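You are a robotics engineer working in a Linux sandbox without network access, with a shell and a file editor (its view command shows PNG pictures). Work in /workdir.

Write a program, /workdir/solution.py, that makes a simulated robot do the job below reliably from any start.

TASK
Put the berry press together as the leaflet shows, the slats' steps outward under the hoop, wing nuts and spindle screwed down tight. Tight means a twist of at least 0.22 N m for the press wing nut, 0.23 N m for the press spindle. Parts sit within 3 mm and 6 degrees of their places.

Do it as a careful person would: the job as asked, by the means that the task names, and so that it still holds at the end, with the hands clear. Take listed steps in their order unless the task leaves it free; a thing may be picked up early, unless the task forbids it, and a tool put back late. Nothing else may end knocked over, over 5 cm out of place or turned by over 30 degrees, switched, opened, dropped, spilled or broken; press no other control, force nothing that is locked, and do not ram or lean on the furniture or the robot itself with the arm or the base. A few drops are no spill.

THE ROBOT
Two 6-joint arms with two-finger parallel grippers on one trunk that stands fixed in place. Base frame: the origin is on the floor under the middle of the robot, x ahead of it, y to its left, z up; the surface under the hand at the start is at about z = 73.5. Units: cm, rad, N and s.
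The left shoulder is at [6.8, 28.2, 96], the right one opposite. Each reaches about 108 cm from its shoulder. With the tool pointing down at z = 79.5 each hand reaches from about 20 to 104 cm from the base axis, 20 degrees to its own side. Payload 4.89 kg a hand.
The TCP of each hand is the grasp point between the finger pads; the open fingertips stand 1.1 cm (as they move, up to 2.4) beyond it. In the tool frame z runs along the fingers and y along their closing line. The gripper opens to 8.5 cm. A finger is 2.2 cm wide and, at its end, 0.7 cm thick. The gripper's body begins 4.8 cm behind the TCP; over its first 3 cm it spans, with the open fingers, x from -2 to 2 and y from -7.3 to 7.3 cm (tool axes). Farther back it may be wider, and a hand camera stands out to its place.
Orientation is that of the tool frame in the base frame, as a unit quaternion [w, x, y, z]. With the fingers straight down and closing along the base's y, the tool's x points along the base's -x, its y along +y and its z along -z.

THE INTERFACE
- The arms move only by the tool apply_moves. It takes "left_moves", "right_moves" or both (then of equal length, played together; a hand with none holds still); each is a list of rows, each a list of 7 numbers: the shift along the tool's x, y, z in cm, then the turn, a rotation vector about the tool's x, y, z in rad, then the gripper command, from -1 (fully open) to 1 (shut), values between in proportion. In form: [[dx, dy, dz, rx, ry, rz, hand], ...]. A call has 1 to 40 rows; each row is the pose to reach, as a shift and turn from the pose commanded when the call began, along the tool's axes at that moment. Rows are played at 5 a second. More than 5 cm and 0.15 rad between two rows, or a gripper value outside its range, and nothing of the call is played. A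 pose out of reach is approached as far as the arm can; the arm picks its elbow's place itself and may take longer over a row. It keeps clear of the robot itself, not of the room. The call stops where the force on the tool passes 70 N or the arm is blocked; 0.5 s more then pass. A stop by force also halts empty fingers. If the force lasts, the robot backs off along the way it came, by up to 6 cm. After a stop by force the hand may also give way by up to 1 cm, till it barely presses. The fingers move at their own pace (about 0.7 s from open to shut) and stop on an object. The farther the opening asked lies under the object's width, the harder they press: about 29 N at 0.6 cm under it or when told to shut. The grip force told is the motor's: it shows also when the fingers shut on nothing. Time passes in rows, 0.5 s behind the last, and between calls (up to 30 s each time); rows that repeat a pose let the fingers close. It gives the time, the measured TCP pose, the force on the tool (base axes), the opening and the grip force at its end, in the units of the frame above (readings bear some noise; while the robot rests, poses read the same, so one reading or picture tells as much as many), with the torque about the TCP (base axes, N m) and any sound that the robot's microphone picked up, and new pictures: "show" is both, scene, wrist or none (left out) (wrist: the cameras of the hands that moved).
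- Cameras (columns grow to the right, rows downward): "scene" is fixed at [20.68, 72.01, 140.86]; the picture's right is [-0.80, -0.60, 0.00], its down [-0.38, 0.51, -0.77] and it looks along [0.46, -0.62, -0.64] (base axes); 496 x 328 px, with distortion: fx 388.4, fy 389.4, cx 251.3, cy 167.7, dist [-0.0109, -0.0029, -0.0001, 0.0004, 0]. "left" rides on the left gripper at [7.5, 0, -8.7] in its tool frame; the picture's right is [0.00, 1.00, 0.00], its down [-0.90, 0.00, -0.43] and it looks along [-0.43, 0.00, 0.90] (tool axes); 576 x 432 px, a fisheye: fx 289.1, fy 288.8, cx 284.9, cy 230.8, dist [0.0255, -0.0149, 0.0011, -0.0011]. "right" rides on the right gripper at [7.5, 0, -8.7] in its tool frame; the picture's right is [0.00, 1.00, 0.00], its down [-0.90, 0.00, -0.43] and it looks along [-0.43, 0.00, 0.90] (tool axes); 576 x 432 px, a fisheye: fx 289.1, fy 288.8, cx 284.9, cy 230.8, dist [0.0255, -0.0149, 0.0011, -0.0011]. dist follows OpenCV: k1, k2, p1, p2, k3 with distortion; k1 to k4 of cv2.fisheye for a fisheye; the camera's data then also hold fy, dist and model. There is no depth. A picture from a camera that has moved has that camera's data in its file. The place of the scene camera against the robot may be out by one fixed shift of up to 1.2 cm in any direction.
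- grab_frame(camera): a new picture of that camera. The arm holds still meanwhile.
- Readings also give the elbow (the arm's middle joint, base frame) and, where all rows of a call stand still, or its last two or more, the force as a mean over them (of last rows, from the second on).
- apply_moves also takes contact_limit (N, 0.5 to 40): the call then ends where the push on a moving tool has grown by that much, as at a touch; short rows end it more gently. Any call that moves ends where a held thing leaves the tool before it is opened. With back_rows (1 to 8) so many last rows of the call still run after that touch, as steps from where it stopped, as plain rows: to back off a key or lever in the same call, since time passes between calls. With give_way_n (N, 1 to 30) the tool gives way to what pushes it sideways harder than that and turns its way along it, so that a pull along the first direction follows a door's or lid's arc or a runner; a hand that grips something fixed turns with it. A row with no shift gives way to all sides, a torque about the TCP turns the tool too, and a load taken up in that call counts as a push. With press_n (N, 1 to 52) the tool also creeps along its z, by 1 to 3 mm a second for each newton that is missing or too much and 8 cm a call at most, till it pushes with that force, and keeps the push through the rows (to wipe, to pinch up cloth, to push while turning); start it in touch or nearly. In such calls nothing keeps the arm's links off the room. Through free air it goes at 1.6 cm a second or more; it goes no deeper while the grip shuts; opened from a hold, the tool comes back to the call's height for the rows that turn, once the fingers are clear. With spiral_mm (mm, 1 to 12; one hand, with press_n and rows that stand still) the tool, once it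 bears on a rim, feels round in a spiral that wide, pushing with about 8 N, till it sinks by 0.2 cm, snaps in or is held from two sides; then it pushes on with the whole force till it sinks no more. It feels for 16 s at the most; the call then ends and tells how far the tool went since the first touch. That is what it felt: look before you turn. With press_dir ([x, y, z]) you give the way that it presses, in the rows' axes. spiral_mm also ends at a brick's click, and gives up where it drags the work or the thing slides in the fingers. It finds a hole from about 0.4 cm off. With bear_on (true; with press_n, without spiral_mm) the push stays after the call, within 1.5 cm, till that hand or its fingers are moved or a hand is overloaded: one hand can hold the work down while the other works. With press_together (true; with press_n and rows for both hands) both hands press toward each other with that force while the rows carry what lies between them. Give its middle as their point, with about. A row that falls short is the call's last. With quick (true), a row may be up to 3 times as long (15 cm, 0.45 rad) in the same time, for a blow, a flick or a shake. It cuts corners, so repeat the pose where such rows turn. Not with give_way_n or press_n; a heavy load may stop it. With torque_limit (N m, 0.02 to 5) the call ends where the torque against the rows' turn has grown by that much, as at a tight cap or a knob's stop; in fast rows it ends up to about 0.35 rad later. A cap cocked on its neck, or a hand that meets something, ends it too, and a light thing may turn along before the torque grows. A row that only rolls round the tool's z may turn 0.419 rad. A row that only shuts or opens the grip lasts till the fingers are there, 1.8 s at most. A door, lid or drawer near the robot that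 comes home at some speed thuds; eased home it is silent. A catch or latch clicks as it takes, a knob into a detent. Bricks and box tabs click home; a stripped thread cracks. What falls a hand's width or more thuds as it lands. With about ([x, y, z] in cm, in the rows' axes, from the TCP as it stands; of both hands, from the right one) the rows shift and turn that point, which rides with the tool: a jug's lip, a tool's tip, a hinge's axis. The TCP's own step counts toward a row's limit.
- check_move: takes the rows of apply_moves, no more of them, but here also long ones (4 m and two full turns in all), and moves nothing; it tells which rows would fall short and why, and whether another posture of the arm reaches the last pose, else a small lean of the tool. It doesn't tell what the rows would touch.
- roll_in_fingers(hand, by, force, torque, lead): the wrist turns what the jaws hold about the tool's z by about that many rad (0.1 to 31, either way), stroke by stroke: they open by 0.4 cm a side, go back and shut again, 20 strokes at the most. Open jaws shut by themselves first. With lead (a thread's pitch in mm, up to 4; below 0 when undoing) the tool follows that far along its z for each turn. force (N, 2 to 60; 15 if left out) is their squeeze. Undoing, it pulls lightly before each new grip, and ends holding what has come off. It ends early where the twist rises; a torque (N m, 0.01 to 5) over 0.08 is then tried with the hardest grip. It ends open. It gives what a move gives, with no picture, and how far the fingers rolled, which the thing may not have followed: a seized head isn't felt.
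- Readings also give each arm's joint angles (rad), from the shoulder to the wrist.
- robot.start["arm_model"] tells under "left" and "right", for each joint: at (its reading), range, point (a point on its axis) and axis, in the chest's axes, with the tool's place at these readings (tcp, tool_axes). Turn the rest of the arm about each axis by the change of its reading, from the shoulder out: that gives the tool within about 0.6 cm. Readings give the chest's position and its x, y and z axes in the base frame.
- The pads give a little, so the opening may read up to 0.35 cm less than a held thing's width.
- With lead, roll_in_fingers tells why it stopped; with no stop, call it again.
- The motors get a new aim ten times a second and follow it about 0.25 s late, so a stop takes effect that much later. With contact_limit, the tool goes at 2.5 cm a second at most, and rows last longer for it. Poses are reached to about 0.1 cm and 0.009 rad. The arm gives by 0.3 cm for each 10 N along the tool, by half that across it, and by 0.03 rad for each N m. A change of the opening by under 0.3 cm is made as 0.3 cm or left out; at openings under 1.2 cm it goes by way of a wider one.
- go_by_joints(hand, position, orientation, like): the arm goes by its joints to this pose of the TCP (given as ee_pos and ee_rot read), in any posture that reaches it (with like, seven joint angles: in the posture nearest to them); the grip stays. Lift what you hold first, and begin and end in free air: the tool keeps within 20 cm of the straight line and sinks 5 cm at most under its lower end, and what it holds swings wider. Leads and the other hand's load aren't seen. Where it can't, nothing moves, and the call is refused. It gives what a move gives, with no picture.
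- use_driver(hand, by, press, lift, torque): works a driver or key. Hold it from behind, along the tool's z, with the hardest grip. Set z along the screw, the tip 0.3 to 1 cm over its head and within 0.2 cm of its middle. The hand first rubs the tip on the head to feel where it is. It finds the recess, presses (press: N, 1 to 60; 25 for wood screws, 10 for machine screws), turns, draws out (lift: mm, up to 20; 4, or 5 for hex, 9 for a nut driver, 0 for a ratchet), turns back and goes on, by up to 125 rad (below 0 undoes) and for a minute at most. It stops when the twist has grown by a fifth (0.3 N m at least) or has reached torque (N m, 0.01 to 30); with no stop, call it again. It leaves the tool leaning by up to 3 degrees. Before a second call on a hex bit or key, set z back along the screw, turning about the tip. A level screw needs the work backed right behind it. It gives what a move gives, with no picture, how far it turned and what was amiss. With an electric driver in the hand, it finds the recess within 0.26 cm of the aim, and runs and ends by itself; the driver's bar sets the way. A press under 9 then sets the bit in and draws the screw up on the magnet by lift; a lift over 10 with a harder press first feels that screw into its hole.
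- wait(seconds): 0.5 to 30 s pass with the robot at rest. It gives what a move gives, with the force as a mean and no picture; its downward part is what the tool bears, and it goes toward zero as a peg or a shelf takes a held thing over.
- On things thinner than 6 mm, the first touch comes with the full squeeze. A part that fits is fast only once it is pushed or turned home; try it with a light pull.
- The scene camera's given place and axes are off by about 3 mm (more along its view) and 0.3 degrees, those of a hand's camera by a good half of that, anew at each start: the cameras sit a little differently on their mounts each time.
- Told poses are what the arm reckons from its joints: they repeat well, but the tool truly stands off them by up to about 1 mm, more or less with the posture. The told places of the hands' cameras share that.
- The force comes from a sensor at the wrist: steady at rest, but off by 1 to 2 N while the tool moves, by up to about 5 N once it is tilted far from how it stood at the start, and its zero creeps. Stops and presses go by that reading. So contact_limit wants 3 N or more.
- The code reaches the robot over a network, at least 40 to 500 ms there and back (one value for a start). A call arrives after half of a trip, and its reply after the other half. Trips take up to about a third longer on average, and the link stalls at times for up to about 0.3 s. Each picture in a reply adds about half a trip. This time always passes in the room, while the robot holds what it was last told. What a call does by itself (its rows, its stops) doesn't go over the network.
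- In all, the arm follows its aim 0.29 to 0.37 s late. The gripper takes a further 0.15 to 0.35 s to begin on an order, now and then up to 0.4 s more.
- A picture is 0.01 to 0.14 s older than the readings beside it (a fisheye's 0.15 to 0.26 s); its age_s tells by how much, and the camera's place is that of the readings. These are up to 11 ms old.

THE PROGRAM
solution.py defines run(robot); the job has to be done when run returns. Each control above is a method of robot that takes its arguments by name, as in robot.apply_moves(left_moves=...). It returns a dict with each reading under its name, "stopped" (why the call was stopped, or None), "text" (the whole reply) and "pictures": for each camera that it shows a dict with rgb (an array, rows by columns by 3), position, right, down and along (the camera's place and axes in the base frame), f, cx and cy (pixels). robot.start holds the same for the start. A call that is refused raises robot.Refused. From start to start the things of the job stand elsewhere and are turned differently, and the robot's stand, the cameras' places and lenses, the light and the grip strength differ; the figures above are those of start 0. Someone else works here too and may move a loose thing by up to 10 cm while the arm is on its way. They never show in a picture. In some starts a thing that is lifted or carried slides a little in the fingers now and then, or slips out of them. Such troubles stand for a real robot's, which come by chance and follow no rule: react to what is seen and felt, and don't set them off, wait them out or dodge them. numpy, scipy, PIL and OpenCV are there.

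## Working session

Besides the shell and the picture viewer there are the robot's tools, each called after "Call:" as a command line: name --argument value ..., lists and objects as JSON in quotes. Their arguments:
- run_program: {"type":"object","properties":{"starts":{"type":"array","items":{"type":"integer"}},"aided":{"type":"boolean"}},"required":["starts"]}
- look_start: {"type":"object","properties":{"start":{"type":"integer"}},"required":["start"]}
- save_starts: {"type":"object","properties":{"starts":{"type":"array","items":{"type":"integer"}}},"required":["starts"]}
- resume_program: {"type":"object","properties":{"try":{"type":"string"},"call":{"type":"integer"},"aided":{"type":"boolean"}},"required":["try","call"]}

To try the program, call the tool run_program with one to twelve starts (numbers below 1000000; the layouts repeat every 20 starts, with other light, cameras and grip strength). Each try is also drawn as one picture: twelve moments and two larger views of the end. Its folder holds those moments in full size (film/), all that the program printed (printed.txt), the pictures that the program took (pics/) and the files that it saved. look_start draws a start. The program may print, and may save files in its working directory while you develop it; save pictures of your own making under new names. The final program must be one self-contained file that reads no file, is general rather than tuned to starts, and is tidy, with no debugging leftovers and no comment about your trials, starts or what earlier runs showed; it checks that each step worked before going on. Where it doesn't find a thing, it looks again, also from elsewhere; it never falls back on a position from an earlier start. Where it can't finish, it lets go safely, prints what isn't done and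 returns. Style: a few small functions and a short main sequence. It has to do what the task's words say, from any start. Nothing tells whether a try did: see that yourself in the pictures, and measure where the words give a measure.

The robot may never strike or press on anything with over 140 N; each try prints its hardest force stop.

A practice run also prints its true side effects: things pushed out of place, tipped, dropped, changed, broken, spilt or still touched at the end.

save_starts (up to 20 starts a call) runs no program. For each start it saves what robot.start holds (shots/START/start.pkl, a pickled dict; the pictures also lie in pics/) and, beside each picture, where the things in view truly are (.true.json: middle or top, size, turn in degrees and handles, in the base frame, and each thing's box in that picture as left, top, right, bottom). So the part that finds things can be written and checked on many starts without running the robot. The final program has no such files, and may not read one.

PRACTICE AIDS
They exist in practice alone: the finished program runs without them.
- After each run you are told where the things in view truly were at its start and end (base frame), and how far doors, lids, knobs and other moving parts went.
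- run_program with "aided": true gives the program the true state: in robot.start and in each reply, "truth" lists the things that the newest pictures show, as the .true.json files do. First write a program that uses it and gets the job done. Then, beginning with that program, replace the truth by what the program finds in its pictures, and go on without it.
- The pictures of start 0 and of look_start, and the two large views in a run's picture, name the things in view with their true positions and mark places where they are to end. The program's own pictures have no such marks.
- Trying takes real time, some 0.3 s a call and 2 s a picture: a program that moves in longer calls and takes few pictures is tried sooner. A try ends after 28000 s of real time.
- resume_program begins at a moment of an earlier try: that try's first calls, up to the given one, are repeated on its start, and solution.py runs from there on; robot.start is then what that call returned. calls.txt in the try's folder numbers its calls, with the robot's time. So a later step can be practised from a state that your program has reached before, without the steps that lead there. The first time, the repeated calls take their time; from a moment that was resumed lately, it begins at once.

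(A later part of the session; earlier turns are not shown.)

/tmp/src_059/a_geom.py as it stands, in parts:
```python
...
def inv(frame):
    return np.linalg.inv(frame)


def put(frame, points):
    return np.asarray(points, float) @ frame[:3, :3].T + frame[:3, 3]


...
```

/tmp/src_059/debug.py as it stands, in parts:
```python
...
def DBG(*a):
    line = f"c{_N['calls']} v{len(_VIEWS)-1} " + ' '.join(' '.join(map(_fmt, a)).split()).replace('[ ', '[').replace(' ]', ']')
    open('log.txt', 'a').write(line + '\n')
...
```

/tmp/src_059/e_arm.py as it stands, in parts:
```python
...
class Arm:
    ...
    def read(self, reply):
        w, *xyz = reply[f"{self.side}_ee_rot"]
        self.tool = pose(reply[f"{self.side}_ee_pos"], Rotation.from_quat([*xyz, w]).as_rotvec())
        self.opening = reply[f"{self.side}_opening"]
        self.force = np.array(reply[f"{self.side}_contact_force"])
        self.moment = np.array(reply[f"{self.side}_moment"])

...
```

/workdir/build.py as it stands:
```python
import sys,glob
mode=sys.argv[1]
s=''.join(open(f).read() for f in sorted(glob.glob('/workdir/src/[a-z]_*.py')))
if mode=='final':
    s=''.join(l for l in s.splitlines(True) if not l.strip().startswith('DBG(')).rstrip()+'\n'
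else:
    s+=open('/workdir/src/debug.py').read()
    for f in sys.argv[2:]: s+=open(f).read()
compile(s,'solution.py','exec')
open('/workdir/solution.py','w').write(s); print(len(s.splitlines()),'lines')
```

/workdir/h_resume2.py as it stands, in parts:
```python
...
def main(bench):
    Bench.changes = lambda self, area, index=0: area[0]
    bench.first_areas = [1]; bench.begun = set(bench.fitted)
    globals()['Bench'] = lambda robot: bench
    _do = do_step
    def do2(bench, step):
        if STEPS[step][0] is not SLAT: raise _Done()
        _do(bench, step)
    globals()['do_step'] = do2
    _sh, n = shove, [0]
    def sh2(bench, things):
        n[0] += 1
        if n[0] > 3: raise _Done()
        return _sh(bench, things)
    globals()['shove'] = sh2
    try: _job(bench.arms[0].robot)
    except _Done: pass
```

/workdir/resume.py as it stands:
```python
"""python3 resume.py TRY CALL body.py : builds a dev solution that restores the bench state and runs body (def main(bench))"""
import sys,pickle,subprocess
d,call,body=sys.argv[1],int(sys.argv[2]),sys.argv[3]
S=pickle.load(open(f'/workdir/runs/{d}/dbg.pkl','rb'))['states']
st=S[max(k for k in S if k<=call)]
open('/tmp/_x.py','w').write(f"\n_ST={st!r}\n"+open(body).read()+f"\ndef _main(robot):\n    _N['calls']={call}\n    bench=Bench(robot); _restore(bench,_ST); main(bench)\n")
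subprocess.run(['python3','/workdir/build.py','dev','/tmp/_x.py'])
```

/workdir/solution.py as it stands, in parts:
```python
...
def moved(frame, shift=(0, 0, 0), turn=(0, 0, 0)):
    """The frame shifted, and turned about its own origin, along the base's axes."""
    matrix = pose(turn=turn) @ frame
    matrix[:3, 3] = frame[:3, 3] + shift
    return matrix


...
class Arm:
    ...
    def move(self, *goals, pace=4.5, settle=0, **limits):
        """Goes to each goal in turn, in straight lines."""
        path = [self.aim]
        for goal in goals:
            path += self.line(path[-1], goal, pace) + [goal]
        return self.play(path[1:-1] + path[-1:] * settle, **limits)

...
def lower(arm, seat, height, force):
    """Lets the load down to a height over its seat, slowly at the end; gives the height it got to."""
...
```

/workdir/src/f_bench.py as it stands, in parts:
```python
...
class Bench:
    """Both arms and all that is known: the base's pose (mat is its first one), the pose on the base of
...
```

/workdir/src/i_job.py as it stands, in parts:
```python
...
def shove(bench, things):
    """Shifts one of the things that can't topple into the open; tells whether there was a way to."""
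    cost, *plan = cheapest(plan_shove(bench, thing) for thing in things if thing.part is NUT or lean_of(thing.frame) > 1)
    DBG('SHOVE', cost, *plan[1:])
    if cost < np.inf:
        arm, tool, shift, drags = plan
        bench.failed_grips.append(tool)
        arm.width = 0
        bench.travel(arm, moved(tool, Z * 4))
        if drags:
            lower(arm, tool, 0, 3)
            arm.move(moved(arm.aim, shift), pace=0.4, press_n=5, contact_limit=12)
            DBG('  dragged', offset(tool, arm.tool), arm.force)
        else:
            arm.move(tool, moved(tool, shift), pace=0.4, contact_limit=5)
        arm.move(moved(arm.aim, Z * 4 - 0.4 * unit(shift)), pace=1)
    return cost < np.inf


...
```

```bash
cd /workdir; cut -c1-220 runs/061_start96/log.txt; cut -c1-250 runs/061_start96/calls_log.txt | tail -40; ls runs/061_start96/pics | tail -30
```

```text
c500 v2 base [0.04 -0.08 0.]d[0. -0. -0.3] 0.74
c500 v2 placed 0 slat [0.02 0. 0.03] 0.31 0.62 1.00
c500 v2 placed 1 slat [-0.04 0.05 -0.03] 0.25 0.68 1.00
c500 v2 placed 2 slat [-0.07 -0.01 0.01] 0.43 0.62 1.00
c500 v2 placed 3 slat [-0.06 -0.04 0.17] 0.05 0.60 1.00
c500 v2 placed 4 slat [-0.08 0.04 0.02] 0.24 0.61 1.00
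c500 v2 placed 5 slat [-0.12 0.04 0.1] 1.72 0.68 1.00
c500 v2 placed 6 slat [0.1 0.06 -0.] 0.34 0.66 1.00
c517 v8 survey beam [0.82, 0.21]
c517 v8 survey hoop [0.58]
c517 v8 survey plunger [0.78]
c517 v8 survey pillar [0.81, 0.81]
c517 v8 survey spindle [0.57, 0.24]
c517 v8 survey wing nut [0.71, 0.61]
c517 v8 survey slat [0.32, 0.29, 0.24]
c517 v8 strays slat [0.73, 0.71, 0.7, 0.65, 0.58, 0.56]
c517 v8 at slat [18.46 -0.58 2.63]r[-134.3 -19.4 -98.9] 0.73
c517 v8 survey spindle's cup [0.77, 0.34, 0.3]
c517 v8 PLAN slat inf True None
c517 v8 SHOVE inf
c517 v8 TROUBLE no hand gets at the slat
c525 v11 base [-0.02 0.02 0.]d[0. -0. -0.1] 0.73
c525 v11 placed 0 slat [0.02 -0.02 -0.] 0.74 0.62 1.00
c525 v11 placed 1 slat [-0.03 0.04 0.03] 0.13 0.71 1.00
c525 v11 placed 2 slat [-0.07 -0.03 0.03] 0.52 0.60 0.99
c525 v11 placed 3 slat [-0.04 -0.06 0.11] 0.19 0.59 1.00
c525 v11 placed 4 slat [-0.06 0.04 0.03] 0.13 0.60 1.00
c525 v11 placed 5 slat [-0.12 -0.01 0.08] 1.87 0.63 1.00
c525 v11 placed 6 slat [0.11 0.05 0.01] 0.16 0.64 1.00
c543 v17 survey beam [0.84, 0.21, 0.19]
c543 v17 survey hoop [0.59]
c543 v17 survey plunger [0.78]
c543 v17 survey pillar [0.83, 0.83]
c543 v17 survey spindle [0.57, 0.24]
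c543 v17 survey wing nut [0.72, 0.64]
c543 v17 survey slat [0.35, 0.32, 0.31]
c543 v17 strays slat [0.72, 0.71, 0.7, 0.7, 0.69, 0.66]
c543 v17 at slat [18.41 -0.58 2.67]r[-134.3 -19.4 -99.] 0.72
c543 v17 survey spindle's cup [0.76, 0.33, 0.3]
c543 v17 PLAN slat inf True None
c543 v17 SHOVE inf
c543 v17 TROUBLE no hand gets at the slat
c552 v20 base [0.02 -0. 0.]d[0. -0. 0.] 0.74
c552 v20 placed 0 slat [0.02 -0.03 0.02] 0.62 0.63 1.00
c552 v20 placed 1 slat [-0.05 0.05 0.01] 0.30 0.70 1.00
c552 v20 placed 2 slat [-0.08 -0.01 -0.03] 0.23 0.59 0.99
c552 v20 placed 3 slat [-0.02 -0.03 0.17] 0.42 0.59 1.00
c552 v20 placed 4 slat [-0.02 0.02 0.03] 1.03 0.63 1.00
c552 v20 placed 5 slat [-0.11 0.03 0.12] 1.63 0.66 1.00
c552 v20 placed 6 slat [0.08 0.05 -0.02] 0.34 0.63 1.00
c568 v26 survey beam [0.85, 0.21, 0.2]
c568 v26 survey hoop [0.58]
c568 v26 survey plunger [0.78]
c568 v26 survey pillar [0.84, 0.84]
c568 v26 survey spindle [0.55, 0.24]
c568 v26 survey wing nut [0.72, 0.61]
c568 v26 survey slat [0.31, 0.25, 0.25]
c568 v26 strays slat [0.77, 0.75, 0.7, 0.7, 0.65, 0.64]
c568 v26 at slat [18.43 -0.58 2.67]r[-134.3 -19.4 -99.] 0.77
c568 v26 survey spindle's cup [0.76, 0.44, 0.3]
c568 v26 PLAN slat inf True None
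c568 v26 SHOVE inf
c568 v26 TROUBLE no hand gets at the slat
c576 v29 base [-0.02 -0.01 0.]d[0. -0. 0.1] 0.75
c576 v29 placed 0 slat [0.01 -0.04 -0.03] 0.50 0.64 1.00
c576 v29 placed 1 slat [-0.03 0.05 -0.03] 0.07 0.69 1.00
c576 v29 placed 2 slat [-0.07 -0.03 -0.01] 0.28 0.60 0.99
c576 v29 placed 3 slat [-0.03 -0.04 0.1] 0.29 0.62 1.00
c576 v29 placed 4 slat [-0.06 0.01 -0.01] 0.15 0.62 1.00
c576 v29 placed 5 slat [-0.11 0.03 0.07] 1.57 0.64 1.00
c576 v29 placed 6 slat [0.08 0.06 -0.07] 0.33 0.66 1.00
c592 v35 survey beam [0.85, 0.18]
c592 v35 survey hoop [0.59]
c592 v35 survey plunger [0.77]
c592 v35 survey pillar [0.85, 0.83]
c592 v35 survey spindle [0.57, 0.25]
c592 v35 survey wing nut [0.72, 0.64]
c592 v35 survey slat [0.34, 0.29, 0.29]
c592 v35 strays slat [0.71, 0.7, 0.7, 0.69, 0.64, 0.61]
c592 v35 at slat [18.5 -0.68 2.64]r[-134.5 -19.4 -98.9] 0.71
c592 v35 survey spindle's cup [0.75, 0.35, 0.34]
c592 v35 PLAN slat inf True None
c592 v35 END real 1285.91 cpu 1008.81
c531 t1795.3 apply_moves left n23 {} p[68.33, 43.59, 99.32] q0.0 f[-0.4, -1.8, -0.3] m[0.25, -0.05, -0.01] o8.53 g0.1 
c533 t1799.2 apply_moves left n14 {} p[40.91, 58.74, 106.13] q-0.803 f[0.4, -1.4, -0.7] m[0.22, 0.06, -0.01] o8.53 g0.0 
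c534 t1800.6 apply_moves left n3 {} p[40.92, 58.74, 106.13] q-0.803 f[0.7, -1.5, -0.3] m[0.22, 0.1, -0.01] o8.53 g0.1 
c535 t1804.9 apply_moves right n17 {} p[53.07, -13.34, 99.63] q-0.01 f[-0.6, 0.6, -0.1] m[-0.12, -0.02, 0.03] o8.53 g0.1 
c536 t1806.3 apply_moves right n3 {} p[53.08, -13.35, 99.64] q-0.01 f[-0.7, 0.3, 0.3] m[-0.08, -0.06, 0.03] o8.53 g0.0 
c538 t1812.4 apply_moves right n25 {} p[60.56, -21.41, 99.07] q2.588 f[-0.5, 0.3, 0.7] m[-0.07, -0.01, 0.04] o8.53 g0.1 
c539 t1813.8 apply_moves right n3 {} p[60.56, -21.41, 99.07] q2.588 f[-0.4, 0.0, 0.6] m[-0.03, 0.01, 0.04] o8.53 g0.1 
c541 t1819.3 apply_moves right n22 {} p[68.59, -30.4, 99.12] q-0.007 f[-0.6, 0.7, -0.6] m[-0.13, -0.04, 0.03] o8.53 g0.0 
c542 t1820.7 apply_moves right n3 {} p[68.59, -30.4, 99.12] q-0.007 f[-0.9, 0.7, -0.5] m[-0.14, -0.06, 0.04] o8.53 g0.1 
c544 t1855.1 apply_moves right n16 {} p[41.29, -59.04, 105.89] q-0.812 f[-0.8, 0.8, 0.0] m[-0.13, -0.07, 0.03] o8.53 g0.0 
c545 t1856.5 apply_moves right n3 {} p[41.29, -59.04, 105.88] q-0.812 f[-0.9, 0.8, 0.1] m[-0.14, -0.07, 0.03] o8.53 g0.1 
c546 t1862.3 apply_moves left n25 {} p[62.48, 6.59, 99.1] q-2.096 f[0.1, -0.7, -0.9] m[0.09, 0.05, -0.01] o8.53 g0.0 
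c547 t1863.7 apply_moves left n3 {} p[62.48, 6.59, 99.1] q-2.096 f[-0.2, -0.9, -0.1] m[0.13, 0.0, -0.01] o8.53 g0.1 
c549 t1868.7 apply_moves left n20 {} p[62.47, 6.56, 99.21] q0.003 f[0.5, -1.4, -0.6] m[0.19, 0.1, 0.0] o8.48 g0.1 
c551 t1873.8 apply_moves left n20 {} p[62.46, 6.54, 99.25] q2.098 f[-0.2, -1.4, -0.9] m[0.21, -0.02, -0.01] o8.53 g0.1 
c553 t1882.9 apply_moves left n18 {} p[53.42, 26.5, 99.27] q0.003 f[0.8, -1.9, -0.4] m[0.26, 0.12, -0.01] o8.53 g0.1 
c555 t1889.0 apply_moves left n25 {} p[60.44, 34.5, 99.32] q2.602 f[0.0, -1.8, 0.2] m[0.26, 0.01, 0.0] o8.48 g0.1 
c557 t1894.6 apply_moves left n23 {} p[68.36, 43.56, 99.38] q0.0 f[0.1, -2.0, -0.2] m[0.27, 0.01, 0.0] o8.53 g0.1 
c559 t1898.5 apply_moves left n14 {} p[40.95, 58.73, 106.04] q-0.796 f[0.3, -1.2, -0.2] m[0.19, 0.05, -0.02] o8.48 g0.1 
c560 t1902.7 apply_moves right n17 {} p[52.99, -13.33, 99.62] q-0.007 f[-0.2, 0.3, 0.0] m[-0.07, 0.01, 0.04] o8.53 g0.1 
c561 t1904.0 apply_moves right n3 {} p[53.0, -13.34, 99.62] q-0.007 f[-0.2, 0.5, -0.2] m[-0.09, 0.02, 0.05] o8.53 g0.1 
c563 t1910.2 apply_moves right n25 {} p[60.57, -21.42, 99.04] q2.588 f[-0.5, 0.2, -0.3] m[-0.05, -0.01, 0.04] o8.53 g0.0 
c564 t1911.5 apply_moves right n3 {} p[60.56, -21.42, 99.04] q2.588 f[-0.8, 0.2, 0.0] m[-0.05, -0.05, 0.04] o8.53 g0.1 
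c566 t1917.0 apply_moves right n22 {} p[68.64, -30.41, 99.14] q-0.01 f[-0.6, 0.3, 0.5] m[-0.06, -0.03, 0.03] o8.53 g0.0 
c567 t1918.4 apply_moves right n3 {} p[68.64, -30.42, 99.14] q-0.01 f[-0.3, 0.4, 0.5] m[-0.09, 0.0, 0.04] o8.53 g0.1 
c569 t1952.7 apply_moves right n16 {} p[41.24, -59.04, 105.91] q-0.812 f[-1.3, 0.1, -0.2] m[-0.04, -0.12, 0.05] o8.53 g0.1 
c570 t1954.1 apply_moves right n3 {} p[41.24, -59.04, 105.91] q-0.812 f[-1.4, 0.4, -0.1] m[-0.09, -0.13, 0.04] o8.53 g0.0 
c571 t1959.9 apply_moves left n25 {} p[62.47, 6.52, 99.27] q-2.096 f[-0.1, -1.1, -0.3] m[0.15, 0.02, -0.02] o8.48 g0.0 
c573 t1965.0 apply_moves left n20 {} p[62.46, 6.51, 99.29] q0.0 f[-0.2, -1.4, 0.0] m[0.2, 0.0, -0.01] o8.53 g0.0 
c575 t1970.1 apply_moves left n20 {} p[62.54, 6.51, 99.28] q2.1 f[-0.4, -1.4, -0.2] m[0.19, -0.04, -0.02] o8.53 g0.1 
c577 t1978.8 apply_moves left n18 {} p[53.39, 26.51, 99.26] q0.005 f[0.6, -1.8, 0.1] m[0.26, 0.09, 0.01] o8.48 g0.0 
c579 t1984.9 apply_moves left n25 {} p[60.43, 34.53, 99.3] q2.597 f[-0.2, -1.8, -0.2] m[0.23, -0.02, -0.02] o8.48 g0.1 
c581 t1990.6 apply_moves left n23 {} p[68.42, 43.56, 99.31] q0.003 f[-0.5, -1.6, -0.6] m[0.21, -0.07, -0.02] o8.48 g0.0 
c583 t1994.5 apply_moves left n14 {} p[40.98, 58.75, 106.06] q-0.792 f[0.0, -1.4, -0.3] m[0.2, 0.01, -0.03] o8.48 g0.0 
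c584 t1998.7 apply_moves right n17 {} p[53.02, -13.35, 99.62] q-0.009 f[-1.0, 0.1, -0.4] m[-0.03, -0.1, 0.05] o8.53 g0.1 
c585 t2000.0 apply_moves right n3 {} p[53.03, -13.36, 99.63] q-0.009 f[-0.8, -0.1, 0.1] m[-0.01, -0.07, 0.04] o8.53 g0.0 
c587 t2006.2 apply_moves right n25 {} p[60.53, -21.45, 99.08] q2.587 f[-0.7, 0.0, -0.1] m[-0.03, -0.05, 0.05] o8.53 g0.0 
c588 t2007.5 apply_moves right n3 {} p[60.53, -21.45, 99.07] q2.587 f[-0.3, -0.1, -0.1] m[-0.01, 0.01, 0.04] o8.53 g0.2 
c590 t2013.0 apply_moves right n22 {} p[68.67, -30.36, 99.09] q-0.009 f[-1.7, 0.6, -0.1] m[-0.13, -0.18, 0.03] o8.53 g0.1 
c591 t2014.4 apply_moves right n3 {} p[68.67, -30.37, 99.09] q-0.009 f[-2.0, 0.5, 0.0] m[-0.12, -0.22, 0.03] o8.53 g0.1 
611_left.json
611_left.png
613_left.json
613_left.png
615_left.json
615_left.png
619_right.json
619_right.png
622_right.json
622_right.png
625_right.json
625_right.png
630_left.json
630_left.png
632_left.json
632_left.png
634_left.json
634_left.png
636_left.json
636_left.png
638_left.json
638_left.png
640_left.json
640_left.png
644_right.json
644_right.png
647_right.json
647_right.png
650_right.json
650_right.png
```

View /workdir/runs/061_start96/film.png

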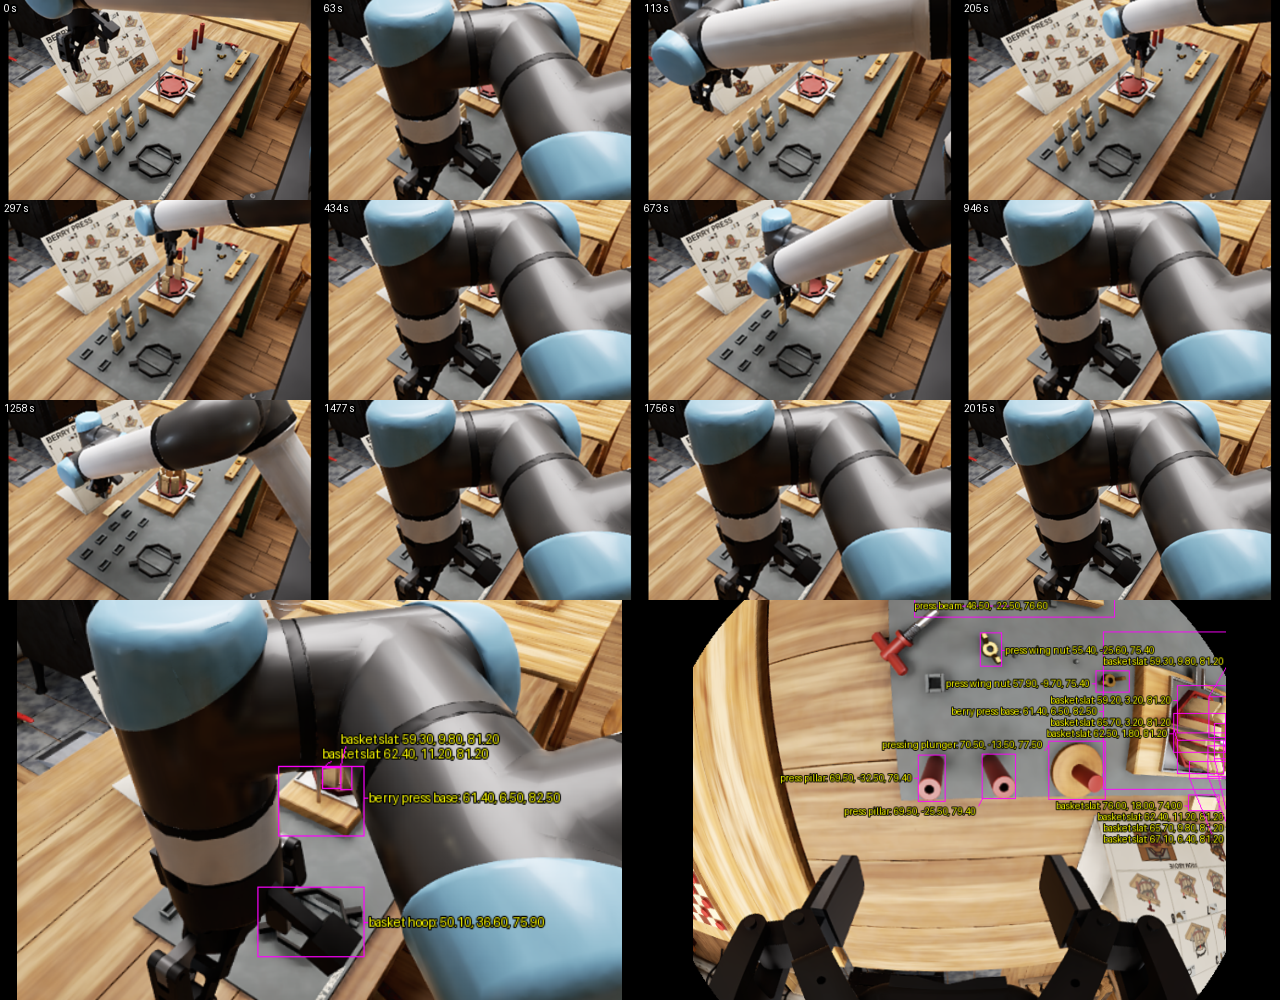

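```bash
cd /workdir; python3 - <<'E'
s=open('h_resume2.py').read()
s=s.replace("    _do = do_step\n","""    _st = Bench.strays
    def st2(self, part, areas):
        out = [(f, sc) for f, sc in _st(self, part, areas) if put(inv(self.mat) @ f, part.shape.heart)[2] < 1.2 and put(inv(self.mat) @ f, part.shape.heart)[1] > 5]
        DBG('kept', *[inv(self.mat) @ f for f, sc in out if sc > 0.4])
        return out
    Bench.strays = st2
    _do = do_step
""")
s=s.replace("    globals()['Bench'] = lambda robot: bench\n","").replace("    try: _job","    globals()['Bench'] = lambda robot: bench\n    try: _job")
open('h_resume2.py','w').write(s)
E
cat h_resume2.py; python3 resume.py 059_start96 494 h_resume2.py
```

```text
_job = _main
class _Done(Exception): pass
def main(bench):
    Bench.changes = lambda self, area, index=0: area[0]
    bench.first_areas = [1]; bench.begun = set(bench.fitted)
    _st = Bench.strays
    def st2(self, part, areas):
        out = [(f, sc) for f, sc in _st(self, part, areas) if put(inv(self.mat) @ f, part.shape.heart)[2] < 1.2 and put(inv(self.mat) @ f, part.shape.heart)[1] > 5]
        DBG('kept', *[inv(self.mat) @ f for f, sc in out if sc > 0.4])
        return out
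    Bench.strays = st2
    _do = do_step
    def do2(bench, step):
        if STEPS[step][0] is not SLAT: raise _Done()
        _do(bench, step)
    globals()['do_step'] = do2
    _sh, n = shove, [0]
    def sh2(bench, things):
        n[0] += 1
        if n[0] > 3: raise _Done()
        return _sh(bench, things)
    globals()['shove'] = sh2
    globals()['Bench'] = lambda robot: bench
    try: _job(bench.arms[0].robot)
    except _Done: pass
1616 lines
```

Call:
resume_program --try "059_start96" --call 494 --aided true

```text
start 96: the program ran to its end; ended at 2102 s after 125 calls; force stops 0; side effects: none; picture: runs/062_start96/film.png
truly, at the start (base frame, cm): berry press base middle [61.4, 6.5, 82.5], turned -90.0 degrees; basket slat middle [62.5, 46.0, 78.6], turned 180.0 degrees; basket slat middle [62.5, 39.2, 78.6], turned 180.0 degrees; basket slat middle [62.5, 32.4, 78.6], turned 180.0 degrees; basket slat middle [62.5, 25.6, 78.6], turned 180.0 degrees; basket slat middle [70.0, 46.0, 78.6], turned 180.0 degrees; basket slat middle [70.0, 39.2, 78.6], turned 180.0 degrees; basket slat middle [70.0, 32.4, 78.6], turned 180.0 degrees; basket slat middle [70.0, 25.6, 78.6], turned 180.0 degrees; basket hoop middle [50.1, 36.6, 75.9], turned 134.0 degrees; pressing plunger middle [70.5, -13.5, 77.5], turned 137.0 degrees; press pillar middle [69.5, -25.5, 79.4], turned -90.0 degrees; press pillar middle [69.5, -32.5, 79.4], turned -90.0 degrees; press beam middle [46.5, -22.5, 76.6], turned -90.0 degrees; press wing nut middle [57.9, -9.7, 75.4], turned 109.0 degrees; press wing nut middle [55.4, -25.6, 75.4], turned 28.0 degrees
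truly, at the end (base frame, cm): berry press base middle [61.4, 6.5, 82.5], turned -90.0 degrees; basket slat middle [62.4, 11.2, 81.2], turned 90.0 degrees; basket slat middle [57.8, 6.4, 81.2], turned 180.0 degrees; basket slat middle [65.7, 9.8, 81.2], turned 45.0 degrees; basket slat middle [59.3, 9.8, 81.2], turned 135.0 degrees; basket slat middle [62.5, 1.8, 81.2], turned -90.0 degrees; basket slat middle [65.7, 3.2, 81.2], turned -45.0 degrees; basket slat middle [67.1, 6.4, 81.2], turned 0.0 degrees; basket slat middle [59.2, 3.2, 81.2], turned -135.0 degrees; basket hoop middle [50.1, 36.6, 75.9], turned 134.0 degrees; pressing plunger middle [70.5, -13.5, 77.5], turned 137.0 degrees; press pillar middle [69.5, -25.5, 79.4], turned -90.0 degrees; press pillar middle [69.5, -32.5, 79.4], turned -90.0 degrees; press wing nut middle [57.9, -9.7, 75.4], turned 109.0 degrees; press wing nut middle [55.4, -25.6, 75.4], turned 28.0 degrees; press spindle middle [53.3, -34.8, 75.9], turned 34.0 degrees
Trouble: the slat had to be pushed into the open
Trouble: the slat had to be pushed into the open
```

```bash
cd /workdir; grep -v -e survey -e 'placed [0-6]' runs/062_start96/log.txt | cut -c1-260; grep -n -e press_n -e contact_limit runs/062_start96/calls_log.txt | cut -c1-300
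```

```text
c500 v2 base [0.03 -0.08 0.]d[0. -0. -0.3] 0.76
c515 v8 kept [13.63 7.12 -0.57]r[17.3 82.1 -71.1] [13.49 7.1 -0.41]r[56.7 88.2 -32.4] [13.49 7.1 -0.41]r[57.4 88.2 -31.7] [13.64 7.16 -0.55]r[-155.3 -73.7 64.2]
c515 v8 strays slat [0.71, 0.65, 0.64, 0.64, 0.3, 0.29]
c515 v8 at slat [13.56 7.27 -0.57]r[17.6 82.1 -71.1] 0.71
c515 v8 PLAN slat 54.75 False left [-0.97 -0. 7.45]r[180. 40.1 180.] 2.80
c515 v8 SHOVE -6.47 [76.18 17.91 76.26]r[168.8 0. 180.] [4.94 25.02 0.] True
c519 v8 lowered [0.04 -0.04 0.72]d[0.1 -0.1 0.] [-0.2 -1.4 -0.1] [0.18 -0.03 0.01]
c520 v8 dragged [0.38 1.42 0.73]d[0.2 -0. -0.1] [-0.3 -1.9 1.8]
c521 v8 TROUBLE the slat had to be pushed into the open
c530 v11 base [0. 0. 0.]d[-0. -0. -0.1] 0.74
c547 v17 kept [14.12 8.58 -0.61]r[14.3 82. -74.1] [14.12 8.58 -0.61]r[14.3 82. -74.]
c547 v17 strays slat [0.74, 0.74, 0.31, 0.28, 0.27]
c547 v17 at slat [14.03 8.74 -0.61]r[14.6 82. -74.1] 0.74
c547 v17 PLAN slat 54.97 False left [-0.97 -0. 7.45]r[180. 40.1 180.] 2.80
c547 v17 SHOVE -6.50 [76.66 19.36 76.19]r[168.8 0. 180.] [4.64 23.55 0.] True
c552 v17 lowered [0.03 -0.04 0.81]d[-0.4 -0.2 0.1] [0.2 -1.4 0.2] [0.21 0.05 0.01]
c553 v17 dragged [2.88 14.54 0.81]d[-0.4 -0.2 0.1] [0.3 -0.7 0.3]
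c554 v17 TROUBLE the slat had to be pushed into the open
c562 v20 base [0.01 -0. 0.]d[-0. -0. 0.] 0.75
c578 v26 kept [16.74 21.27 -0.31]r[-2.8 86.6 -90.5] [16.74 21.27 -0.31]r[-3.1 86.6 -90.8]
c578 v26 strays slat [0.75, 0.75, 0.32, 0.29, 0.29, 0.27]
c578 v26 at slat [16.58 21.44 -0.31]r[-2.8 86.6 -90.8] 0.75
c578 v26 PLAN slat 13.07 False left [-0.97 -0. 7.45]r[180. 40.1 180.] 2.80
c586 v29 sight slat left [79.28 27.82 73.82]r[-3.3 85. -91.2] [0.12 0.01 -0.12]d[-0.1 -1.7 0.1] 0.73
c589 v29 gripped [0.02 -0.02 -0.02]d[-0.2 -0.1 -0.] 2.88 [1.4 -1.2 0.2]
c591 v30 held slat [0.05 0.06 -0.05]d[-0.2 0.8 1.] 0.72 2.88
c591 v30 set down slat -0.39 [45.97 -3.51 74.24]r[-44.9 0. 0.]
c593 v30 lowered [0.09 -0.11 0.12]d[0. 0.1 -0.] [0.9 -1. -0.6] [0.09 0.06 0.06]
c595 v30 PLAN slat -0.01 True right [0. 0. 8.15]r[-90. 0. 180.] 1.10
c602 v32 sight slat right [45.99 -3.37 74.25]r[-40.6 -0.1 -0.] [0.03 0.14 0.01]d[-0.1 -0. 4.4] 0.65
c605 v32 gripped [-0.15 0.14 -0.01]d[1. 0.8 0.5] 1.08 [-0.4 0. 0.6]
c607 v33 held slat [-0.09 0.04 -0.01]d[0.1 -0.3 -0.2] 0.64 1.08
c609 v34 held slat [-0.03 0.01 0.01]d[-0.2 -0. -0.1] 0.66 1.08
c609 v34 base [-0.04 0.06 0.]d[-0. -0. 0.2] 0.76
c609 v34 miss [0.03 -0.1 -12.42]d[-0.7 -0.3 -0.4] lag [-0.02 0.06 -0.02]d[0.8 0.5 0.5]
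c611 v35 held slat [0.06 -0. 0.]d[-0. 0.1 0.2] 0.61 1.08
c611 v35 base [0.02 -0.02 -0.]d[0. 0. -0.1] 0.66
c611 v35 miss [0.31 -0.41 0.03]d[-1. -0.9 -0.5] lag [-0.15 0.22 -0.03]d[0.9 0.9 0.5]
c613 v35 lowered [-0.22 0.42 1.18]d[0.9 0.9 0.5] [0. 0.2 1.1] [-0.05 -0.05 0.06]
c615 v35 lowered [-0.07 -0.05 0.85]d[-0.4 -0.1 0.3] [0.2 0.8 1.] [-0.03 -0.01 0.06]
c616 v35 lowered [-0.07 -0.03 -0.1]d[-0.3 -0. 0.3] [-1.2 -0.1 5.3] [-0.1 0. 0.05]
c619 v36 base [-0. -0.01 -0.]d[0. 0. 0.1] 0.67
c619 v36 placed 7 slat [-0. 0.08 0.01] 0.91 0.58 1.00
c619 v36 END real 1165.52 cpu 768.50
16:c519 t1764.8 apply_moves left n17 {'contact_limit': 3} p[76.22, 17.87, 76.98] q-0.044 f[-0.2, -1.4, -0.1] m[0.18, -0.03, 0.01] o0.0 g18.9 stopped in row 14 (left hand): the force on the tool changed by as muc
17:c520 t1766.7 apply_moves left n40 {'press_n': 5, 'contact_limit': 12} p[76.56, 19.33, 76.99] q-0.065 f[-0.3, -1.9, 1.8] m[0.16, 0.11, -0.01] o0.0 g21.8 stopped in row 6 (left hand): the force on the tool changed by as much
40:c552 t1881.9 apply_moves left n17 {'contact_limit': 3} p[76.69, 19.32, 77.0] q-0.065 f[0.2, -1.4, 0.2] m[0.21, 0.05, 0.01] o0.0 g22.5 stopped in row 14 (left hand): the force on the tool changed by as muc
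41:c553 t1890.5 apply_moves left n40 {'press_n': 5, 'contact_limit': 12} p[79.54, 33.9, 77.0] q-0.265 f[0.3, -0.7, 0.3] m[0.17, 0.13, -0.02] o0.0 g21.5 stopped in row 40 (left hand): the force on the tool changed by as muc
64:c588 t2022.0 apply_moves left n5 {'contact_limit': 6} p[79.38, 35.25, 76.03] q0.995 f[1.5, -1.2, 0.2] m[0.2, 0.18, -0.09] o4.6 g0.1 
66:c590 t2026.5 apply_moves left n9 {'contact_limit': 7} p[79.36, 35.23, 79.58] q0.995 f[1.6, -0.3, -0.9] m[0.01, 0.19, -0.14] o2.88 g27.0 
68:c593 t2039.4 apply_moves left n15 {'contact_limit': 3} p[44.47, -1.99, 81.77] q-0.155 f[0.9, -1.0, -0.6] m[0.09, 0.06, 0.06] o2.84 g26.5 stopped in row 9 (left hand): the force on the tool changed by as much
77:c604 t2065.3 apply_moves right n9 {'contact_limit': 6} p[45.85, -3.22, 82.37] q-0.351 f[-0.8, -0.1, 0.1] m[-0.01, -0.04, 0.06] o2.96 g0.0 
79:c606 t2069.9 apply_moves right n9 {'contact_limit': 7} p[45.9, -3.3, 85.83] q-0.353 f[-0.2, -0.1, -0.6] m[-0.03, 0.02, 0.02] o1.08 g27.0 
83:c613 t2091.3 apply_moves right n10 {'contact_limit': 4} p[57.7, 6.82, 86.25] q2.126 f[0.0, 0.2, 1.1] m[-0.05, -0.05, 0.06] o1.08 g26.9 stopped in row 9 (right hand): the force on the tool changed by as muc
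85:c615 t2095.0 apply_moves right n10 {'contact_limit': 4} p[57.71, 6.44, 85.92] q2.133 f[0.2, 0.8, 1.0] m[-0.03, -0.01, 0.06] o1.08 g27.3 
86:c616 t2097.8 apply_moves right n10 {'contact_limit': 8} p[57.72, 6.45, 84.97] q2.133 f[-1.2, -0.1, 5.3] m[-0.1, 0.0, 0.05] o1.08 g26.7 
```

```bash
cd /workdir; python3 - <<'E'
p='src/i_job.py'; s=open(p).read()
old=s[s.index("        if drags:\n            lower("):s.index("        arm.move(moved(arm.aim, Z * 4 - 0.4")]
new="""        if not drags:
            arm.move(tool, moved(tool, shift), pace=0.4, contact_limit=5)
        elif lower(arm, tool, 0, 3) > 0.15:
            arm.move(moved(arm.aim, shift), pace=0.4, press_n=5, contact_limit=16)
"""
s=s.replace(old,new).replace("had to be pushed into the open","had to be shifted into the open")
open(p,'w').write(s)
E
python3 build.py final; grep -n -e DBG -e 'open(' -e truth -e pickle solution.py; awk 'length>125' solution.py; python3 -m pyflakes solution.py 2>&1 | head; diff solution.py /tmp/solution_059.py | grep -c '^[<>]'; sed -n 1,330p solution.py
```

```text
1500 lines
python3.13: No module named pyflakes
53
"""Puts the berry press together in the leaflet's order.

Every part has a small solid model. Its edges are fitted to the hand cameras' pictures to find
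the part, to measure how it sits in the fingers, and to check it in its place.
Units are cm, rad and N; a pose is a 4 x 4 matrix in the robot's base frame.
"""
import copy

import cv2
import numpy as np
from scipy.spatial.transform import Rotation

PI = np.pi
X, Y, Z = np.eye(3)


class Trouble(Exception):
    """A step did not work."""


# ---------------------------------------------------------------- poses

def pose(shift=(0, 0, 0), turn=(0, 0, 0)):
    matrix = np.eye(4)
    matrix[:3, :3] = Rotation.from_rotvec(np.array(turn, float)).as_matrix()
    matrix[:3, 3] = shift
    return matrix


def inv(frame):
    return np.linalg.inv(frame)


def put(frame, points):
    return np.asarray(points, float) @ frame[:3, :3].T + frame[:3, 3]


def moved(frame, shift=(0, 0, 0), turn=(0, 0, 0)):
    """The frame shifted, and turned about its own origin, along the base's axes."""
    matrix = pose(turn=turn) @ frame
    matrix[:3, 3] = frame[:3, 3] + shift
    return matrix


def at_height(frame, z):
    return moved(frame, Z * (z - frame[2, 3]))


def offset(start, end):
    """The shift and the turn, along the base's axes, that lead from one pose to another."""
    turn = Rotation.from_matrix(end[:3, :3] @ start[:3, :3].T).as_rotvec()
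    return np.r_[end[:3, 3] - start[:3, 3], turn]


def norm(vectors):
    return np.linalg.norm(vectors, axis=-1)


def unit(vectors):
    return vectors / (norm(vectors)[..., None] + 1e-12)


def wrap(angle, period=2 * PI):
    return (angle + period / 2) % period - period / 2


def yaw_of(frame):
    return np.arctan2(frame[1, 0], frame[0, 0])


def lean_of(frame):
    return np.arccos(np.clip(frame[2, 2], -1, 1))


# ---------------------------------------------------------------- solid models

def ring(radius, corners=24):
    """A regular polygon whose sides lie at this distance from its middle."""
    angles = (np.arange(corners) + 0.5) * 2 * PI / corners
    return np.c_[np.cos(angles), np.sin(angles)] * radius / np.cos(PI / corners)


def rect(x0, x1, y0, y1):
    return np.array([[x0, y0], [x1, y0], [x1, y1], [x0, y1]], float)


class Prism:
    """A convex outline (anticlockwise) drawn out from z0 to z1; without z1, the mouth of a hole.

    Each edge sample holds its place, its direction (as long as its weight) and the normals of the
    two faces beside it.
    """

    def __init__(self, outline, z0, z1=None, frame=np.eye(4), gap=0.3):
        outline = np.asarray(outline, float)
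        low = np.c_[outline, np.full(len(outline), z0)]
        high = low if z1 is None else low + Z * (z1 - z0)
        sides = unit(np.cross(np.roll(low, -1, 0) - low, Z))
        edges = []
        for i, side in enumerate(sides):
            j = (i + 1) % len(sides)
            edges.append((high[i], high[j], Z, Z if z1 is None else side, True))
            if z1 is not None:
                edges.append((low[i], low[j], -Z, side, True))
                edges.append((low[i], high[i], sides[i - 1], side, len(sides) <= 12))
        samples, sharp = [], []
        for a, b, first, second, is_sharp in edges:
            count = max(1, int(round(norm(b - a) / gap)))
            piece = (b - a) / count
            samples += [[a + piece * (k + 0.5), piece / gap, first, second] for k in range(count)]
            sharp += [is_sharp] * count
        self.samples = np.array(samples) @ frame[:3, :3].T
        self.samples[:, 0] += frame[:3, 3]
        self.sharp = np.array(sharp)
        normals = np.vstack([sides, -Z, Z]) @ frame[:3, :3].T
        anchors = put(frame, np.vstack([low, low[0], high[0]]))
        self.planes = None if z1 is None else (normals, np.sum(normals * anchors, 1))


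class Shape:
    """A body made of prisms."""

    def __init__(self, *prisms):
        self.samples = np.vstack([p.samples for p in prisms])
        self.sharp = np.concatenate([p.sharp for p in prisms])
        self.solids = [p.planes for p in prisms if p.planes]
        self.points = self.samples[:, 0]
        self.heart = (self.points.min(0) + self.points.max(0)) / 2

    def hides(self, frame, eye, points):
        """Which points the body covers, seen from the eye."""
        eye, points = put(inv(frame), eye), put(inv(frame), points)
        hidden = np.zeros(len(points), bool)
        for normals, levels in self.solids:
            rate = (eye - points) @ normals.T + 1e-9
            reach = (levels - 0.02 - points @ normals.T) / rate
            hidden |= np.where(rate < 0, reach, 0).max(1, initial=0) < np.where(rate > 0, reach, 1).min(1, initial=1)
        return hidden

    def distance(self, frame, points):
        """About how far each point lies outside the body."""
        points = put(inv(frame), points)
        return np.min([(points @ normals.T - levels).max(1) for normals, levels in self.solids], 0)

    def edges(self, frame, eye):
        """Places and directions of the edge samples that face the eye."""
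        sight = put(inv(frame), eye) - self.samples[:, 0]
        first, second = (np.sum(sight * self.samples[:, k], 1) > 0 for k in (2, 3))
        chosen = self.samples[(first ^ second) | (first & self.sharp)]
        points = put(frame, chosen[:, 0])
        free = ~self.hides(frame, eye, points)
        return points[free], chosen[free, 1] @ frame[:3, :3].T


def gap_to(bodies, points):
    """The least distance from the points to any of the bodies, which are (shape, pose) pairs."""
    return min((shape.distance(frame, points).min() for shape, frame in bodies), default=99.0)


def tip_reach(opening):
    """How far the fingertips stand beyond the TCP."""
    return np.interp(opening, [0, 1.2, 2.8, 4, 5, 6, 7, 8.5], [2.42, 2.45, 2.4, 2.3, 2.15, 1.95, 1.68, 1.13])


def hand_shape(opening):
    """The gripper with its camera, in the tool frame."""
    w, tip = opening / 2, tip_reach(opening)
    sideways = pose(turn=unit(np.ones(3)) * 2 * PI / 3)
    link = [[0.4, -9], [7.3, -9], [w + 3.4, tip - 4.6], [w + 1.4, tip - 3.8], [w - 0.1, tip - 3.8]]
    prisms = [Prism(rect(-2.1, 2.1, -3, 3), -9, -4.5, gap=1), Prism(rect(-6, 9.5, -3, 3), -16, -11, gap=1)]
    for side in (sideways, pose(turn=Z * PI) @ sideways):
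        prisms += [Prism(rect(w, w + 0.7, tip - 3.9, tip), -1.1, 1.1, side),
                   Prism(rect(w, w + 1.35, tip - 3.9, tip - 0.6), -0.8, 0.8, side),
                   Prism(link, -1.9, 1.9, side, gap=0.5)]
    return Shape(*prisms)


# ---------------------------------------------------------------- the kit

RED, YELLOW, BLACK = range(3)


def grips(point, width, headings, pitches=(0,), cost=0.0):
    """Ways to hold a part: the tool's pose in the part's frame, the part's width there, a cost.
    The point lies 0.9 cm behind the fingertips; the tool's x and the camera lie toward the heading."""
    return [(pose(point, Z * heading) @ pose(turn=Y * pitch) @ pose(turn=X * PI) @ pose(Z * (0.9 - tip_reach(width))),
             width, cost + 4 * abs(pitch)) for heading in headings for pitch in pitches]


def collar_grips(heading, pitch):
    """Grips on the spindle's collar, slanting over its handle, with the camera on either side."""
    [(tool, width, cost)] = grips([0, 0, 5.03], 2.5, [heading], [pitch])
    return [(tool @ pose([0.35, 0, -0.2]) @ turn, width, cost) for turn in around(2)]


def both_ways(*angles):
    return [sign * angle for angle in angles for sign in (1, -1)]


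def around(count):
    return [pose(turn=Z * k * 2 * PI / count) for k in range(count)]


def lying(turn, middle, height):
    """A part's pose when it is turned over, with this point of its axis at this height over the mat."""
    return pose(Z * height, turn) @ pose(-Z * middle)


class Part:
    """A kind of part. Its frame has its origin at its foot, with z up when it is in its place.

    spots are points on it with their colours; turns tells in how many turns about z it looks alike;
    holds are the grips for fitting it, spare_holds those that only serve to stand it up or shift it;
    rests are its poses as it is laid out, falls its other ones on a level top; lead is its thread's pitch.
    """

    def __init__(self, name, prisms, spots, turns, holds=(), spare_holds=(), rests=(np.eye(4),), falls=(), lead=0):
        self.name, self.shape, self.spots, self.turns = name, Shape(*prisms), spots, turns
        self.holds, self.spare_holds, self.rests, self.falls, self.lead = holds, spare_holds, rests, falls, lead

    def alike(self, frame):
        return [frame @ turn for turn in around(self.turns)]

    def either_end(self, frame):
        """The pose and, for a lying slat or pillar, that with its ends swapped."""
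        swaps = self in (SLAT, PILLAR) and lean_of(frame) > 1
        return [frame, frame @ pose(2 * self.shape.heart, X * PI)] if swaps else [frame]


def base_prisms():
    floor = Prism(ring(5.78, 8), 2.7, 4.05)
    floor.planes = Prism(ring(5.78, 8), 2.5, 3.88).planes
    slots = [Prism(rect(4.05, 5.23, -1.455, 1.455), 3.9, frame=turn) for turn in around(8)]
    rods = [Prism(ring(0.37, 16), 2.5, 16.15, turn @ pose(Y * 8.8)) for turn in around(2)]
    return [Prism(rect(-7.76, 7.76, -11.42, 11.42), 0, 2.5, gap=0.6), floor, *slots, *rods,
            Prism(rect(-10, -6.8, -1.1, 1.1), 2.5, 3.2, gap=0.6)]


UPRIGHT = pose(turn=X * PI / 2)
SIDE = np.tan(PI / 8)
ALONG, ACROSS = (0, PI), (PI / 2, -PI / 2)

BASE = Part("base", base_prisms(), [([x, y, 4], RED) for x in (-2.5, 0, 2.5) for y in (-2.5, 0, 2.5)], 2)
SLAT = Part(
    "slat",
    [Prism(rect(-0.55, 0.55, 0, 6.97), -1.4, 1.4, UPRIGHT, 0.15),
     Prism([[-0.55, 6.9], [0.25, 6.9], [0.25, 7.9], [-0.07, 8.5], [-0.55, 8.5]], -1.4, 1.4, UPRIGHT, 0.15)],
    [([-0.3, y, z], YELLOW) for y in (-1, 0, 1) for z in (8.3, 4)], 1,
    holds=grips([0, 0, 6.6], 1.1, ACROSS, (0, 0.3)) + grips([-0.1, 0, 6.9], 2.8, ALONG, (0, 0.3), 0.7),
    spare_holds=[hold for width, headings in ((2.8, ALONG), (1.1, ACROSS))
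                 for heights, pitches, cost in (((6.3,), (0.7, 0.95), 0), ((7.6, 4.6), (0.7, 0.95), 1),
                                                ((4.25,), (PI / 2,), 0), ((1.5, 6.5), (PI / 2,), 1))
                 for z in heights for hold in grips([0, 0, z], width, headings, both_ways(*pitches), cost)],
    falls=[lying(-Y * PI / 2, 4.25, 0.55), lying(X * PI / 2, 4.25, 1.4)])
HOOP = Part(
    "hoop",
    [Prism([[4.97, -4.97 * SIDE], [5.4, -5.4 * SIDE], [5.4, 5.4 * SIDE], [4.97, 4.97 * SIDE]], 0, 1.35, turn)
     for turn in around(8)] + [Prism(rect(5.2, 7.98, -0.6, 0.6), 0.08, 1.3, turn) for turn in around(2)],
    [(put(turn, [5.18, 0, 1.2]), BLACK) for turn in around(8)] + [([x, 0, 1.2], BLACK) for x in (-7, 7)], 2,
    holds=grips([6.9, 0, 1.05], 1.2, (PI,)) + grips([6.9, 0, 1.05], 1.2, (0,), cost=3),
    rests=[pose(Z * 0.55)], falls=[np.eye(4)])
PLUNGER = Part(
    "plunger", [Prism(ring(3.8, 48), 0, 1.05), Prism(ring(1.05), 1, 6.15)], [([0, 0, 6], RED), ([0, 0, 3], RED)], 12,
    holds=grips([0, 0, 5.0], 2.1, (0,), (0, 0.3)), spare_holds=grips([0, 0, 5.0], 2.1, (0,), both_ways(1.05, 1.3)),
    falls=[lying(Y * 2.065, 3, 2.42)])
PILLAR = Part(
    "pillar", [Prism(ring(1.07), 0, 10), Prism(ring(0.42, 16), 10)],
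    [(put(turn, [0.6, 0, z]), RED) for turn, z in zip(around(8), (1, 4, 7, 2, 5, 8, 3, 6))], 12,
    holds=grips([0, 0, 8.2], 2.15, (0,), (0, 0.3, *both_ways(0.8))),
    spare_holds=grips([0, 0, 7], 2.15, (0,), both_ways(1.0)) + grips([0, 0, 5], 2.15, (0,), (PI / 2,)),
    falls=[lying(Y * PI / 2, 5, 1.07)])
BEAM = Part(
    "beam",
    [Prism(rect(-11, 11, -1.7, 1.7), 0, 1.97, gap=0.5), Prism(ring(1.47), 1.9, 2.8), Prism(ring(0.745), 2.8),
     *[Prism(ring(0.465, 16), 1.97, frame=turn @ pose(X * 8.8)) for turn in around(2)]],
    [([x, 0, 2], YELLOW) for x in (-6, -3, 3, 6)] + [([x, 0, 2], BLACK) for x in (-8.8, 0, 8.8)], 2,
    holds=grips([0, 0, 1.1], 3.4, (0,)) + grips([0, 0, 1.4], 3.4, (0,), (0.35,)),
    rests=[pose(Z * 0.7)], falls=[np.eye(4)])
NUT = Part(
    "wing nut",
    [Prism(ring(0.865), 0, 1.12), Prism(ring(0.38, 16), 1.12),
     *[Prism([[0.8, 0.35], [1.85, 0.8], [2.07, 1.4], [1.9, 2.14], [1.29, 2.14], [0.75, 1.08]], -0.23, 0.23,
             turn @ UPRIGHT, 0.15) for turn in around(2)]],
    [([0, 0, 1], BLACK)] + [([x, y, 1], YELLOW) for x, y in ((0, 0.65), (0, -0.65), (1.4, 0), (-1.4, 0))], 2,
    holds=grips([0, 0, 1.25], 1.8, (0,)),
    spare_holds=grips([0, 0, 1.4], 4.15, (PI / 2,), (0, 0.4, 0.8)) + grips([0, 0, 1.1], 1.8, (0,), (0.4, 0.8))
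    + grips([0, 0, 1.07], 4.15, (PI / 2,), (-1.62,), cost=-5),
    falls=[lying(X * 2.14, 1, 0.78)] + [lying(X * PI / 2, 1, 0.86) @ pose(turn=roll) for roll in both_ways(Z * 0.3)],
    lead=0.125)
NUT.spare_holds += [(inv(fall) @ tool, width, cost) for fall, y in zip(NUT.falls, (0.27, 0.12, 0.12))
                    for tool, width, cost in grips([0, y, 1.05], 1.8, ALONG, cost=2)]
SPINDLE = Part(
    "spindle",
    [Prism(ring(0.5), 0.03, 2.82), Prism(ring(0.67), 2.8, 4.85), Prism(ring(1.25), 4.76, 5.23),
     Prism(ring(0.78), 5.15, 8.23), Prism(ring(0.63), -3.42, 3.42, pose(Z * 7.49, Y * PI / 2))],
    [([x, 0, 7.4], RED) for x in (-2.8, -1.5, 0, 1.5, 2.8)] + [([0, 0, z], RED) for z in (5, 6)], 2,
    holds=grips([0, 0, 7.3], 1.6, (0,)),
    spare_holds=[hold for heading in ACROSS for roll in (0, 0.25, -0.25) for pitch in (0.9, 1.15, 1.4)
                 for hold in collar_grips(heading + roll, pitch)]
    + [hold for z, width, cost in ((3.2, 1.34, 0), (1.5, 1, 2))
       for hold in grips([0, 0, z], width, np.add(PI / 2, (0, 0.25, -0.25)), both_ways(PI / 2), cost)],
    rests=[lying(X * (PI / 2 + rise), 7.4, z) for rise, z in ((-0.05, 0.7), (0.17, 0.6), (0.45, 0.1))],
    falls=[lying(X * (PI / 2 + 0.145), 7.4, 0.92), lying(X * (PI / 2 - 0.16), 7.4, 1.6), np.eye(4)], lead=0.6)
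CUP = Part("spindle's cup", [Prism(ring(1.02, 4), 0, 2.5), Prism(ring(0.61, 4), 2.5, gap=0.15)],
           [([0, 0, 2.5], BLACK)], 4)

# What the slats and the pillars stand in at first, and the leaflet on its stand.
STANDS = {SLAT: Shape(Prism(rect(-1, 1, -1.85, 1.85), 0, 1.2)), PILLAR: Shape(Prism(ring(0.35, 8), 0, 2.5))}
LEAFLET = Shape(Prism([[0, 0], [20, 0], [20, 37]], -21.1, 21.1, UPRIGHT, 1.5))

# The leaflet's steps: the part, its place on the base, and how far it is let down into that.
STEPS = [*[(SLAT, around(8)[k] @ pose([4.64, 0, 2.7]), 1.4) for k in (6, 2, 7, 0, 1, 5, 3, 4)],
         (HOOP, pose(Z * 9.67), 1.55),
         (PLUNGER, pose(Z * 4.05), 7.2),
         *[(PILLAR, pose([0, y, 2.5]), 13.7) for y in (8.8, -8.8)],
         (BEAM, pose(Z * 12.5, Z * PI / 2), 3.7),
         *[(NUT, pose([0, y, 14.5]), 1.7) for y in (8.8, -8.8)],
         (SPINDLE, pose(Z * 10.54), 4.76)]
HOOP_STEP = 8


# ---------------------------------------------------------------- seeing

GRAIN = 7.0


class View:
    """A picture of a hand camera, with the camera's pose and the hand that blocks part of it."""

    def __init__(self, picture, tool, opening, mount):
```

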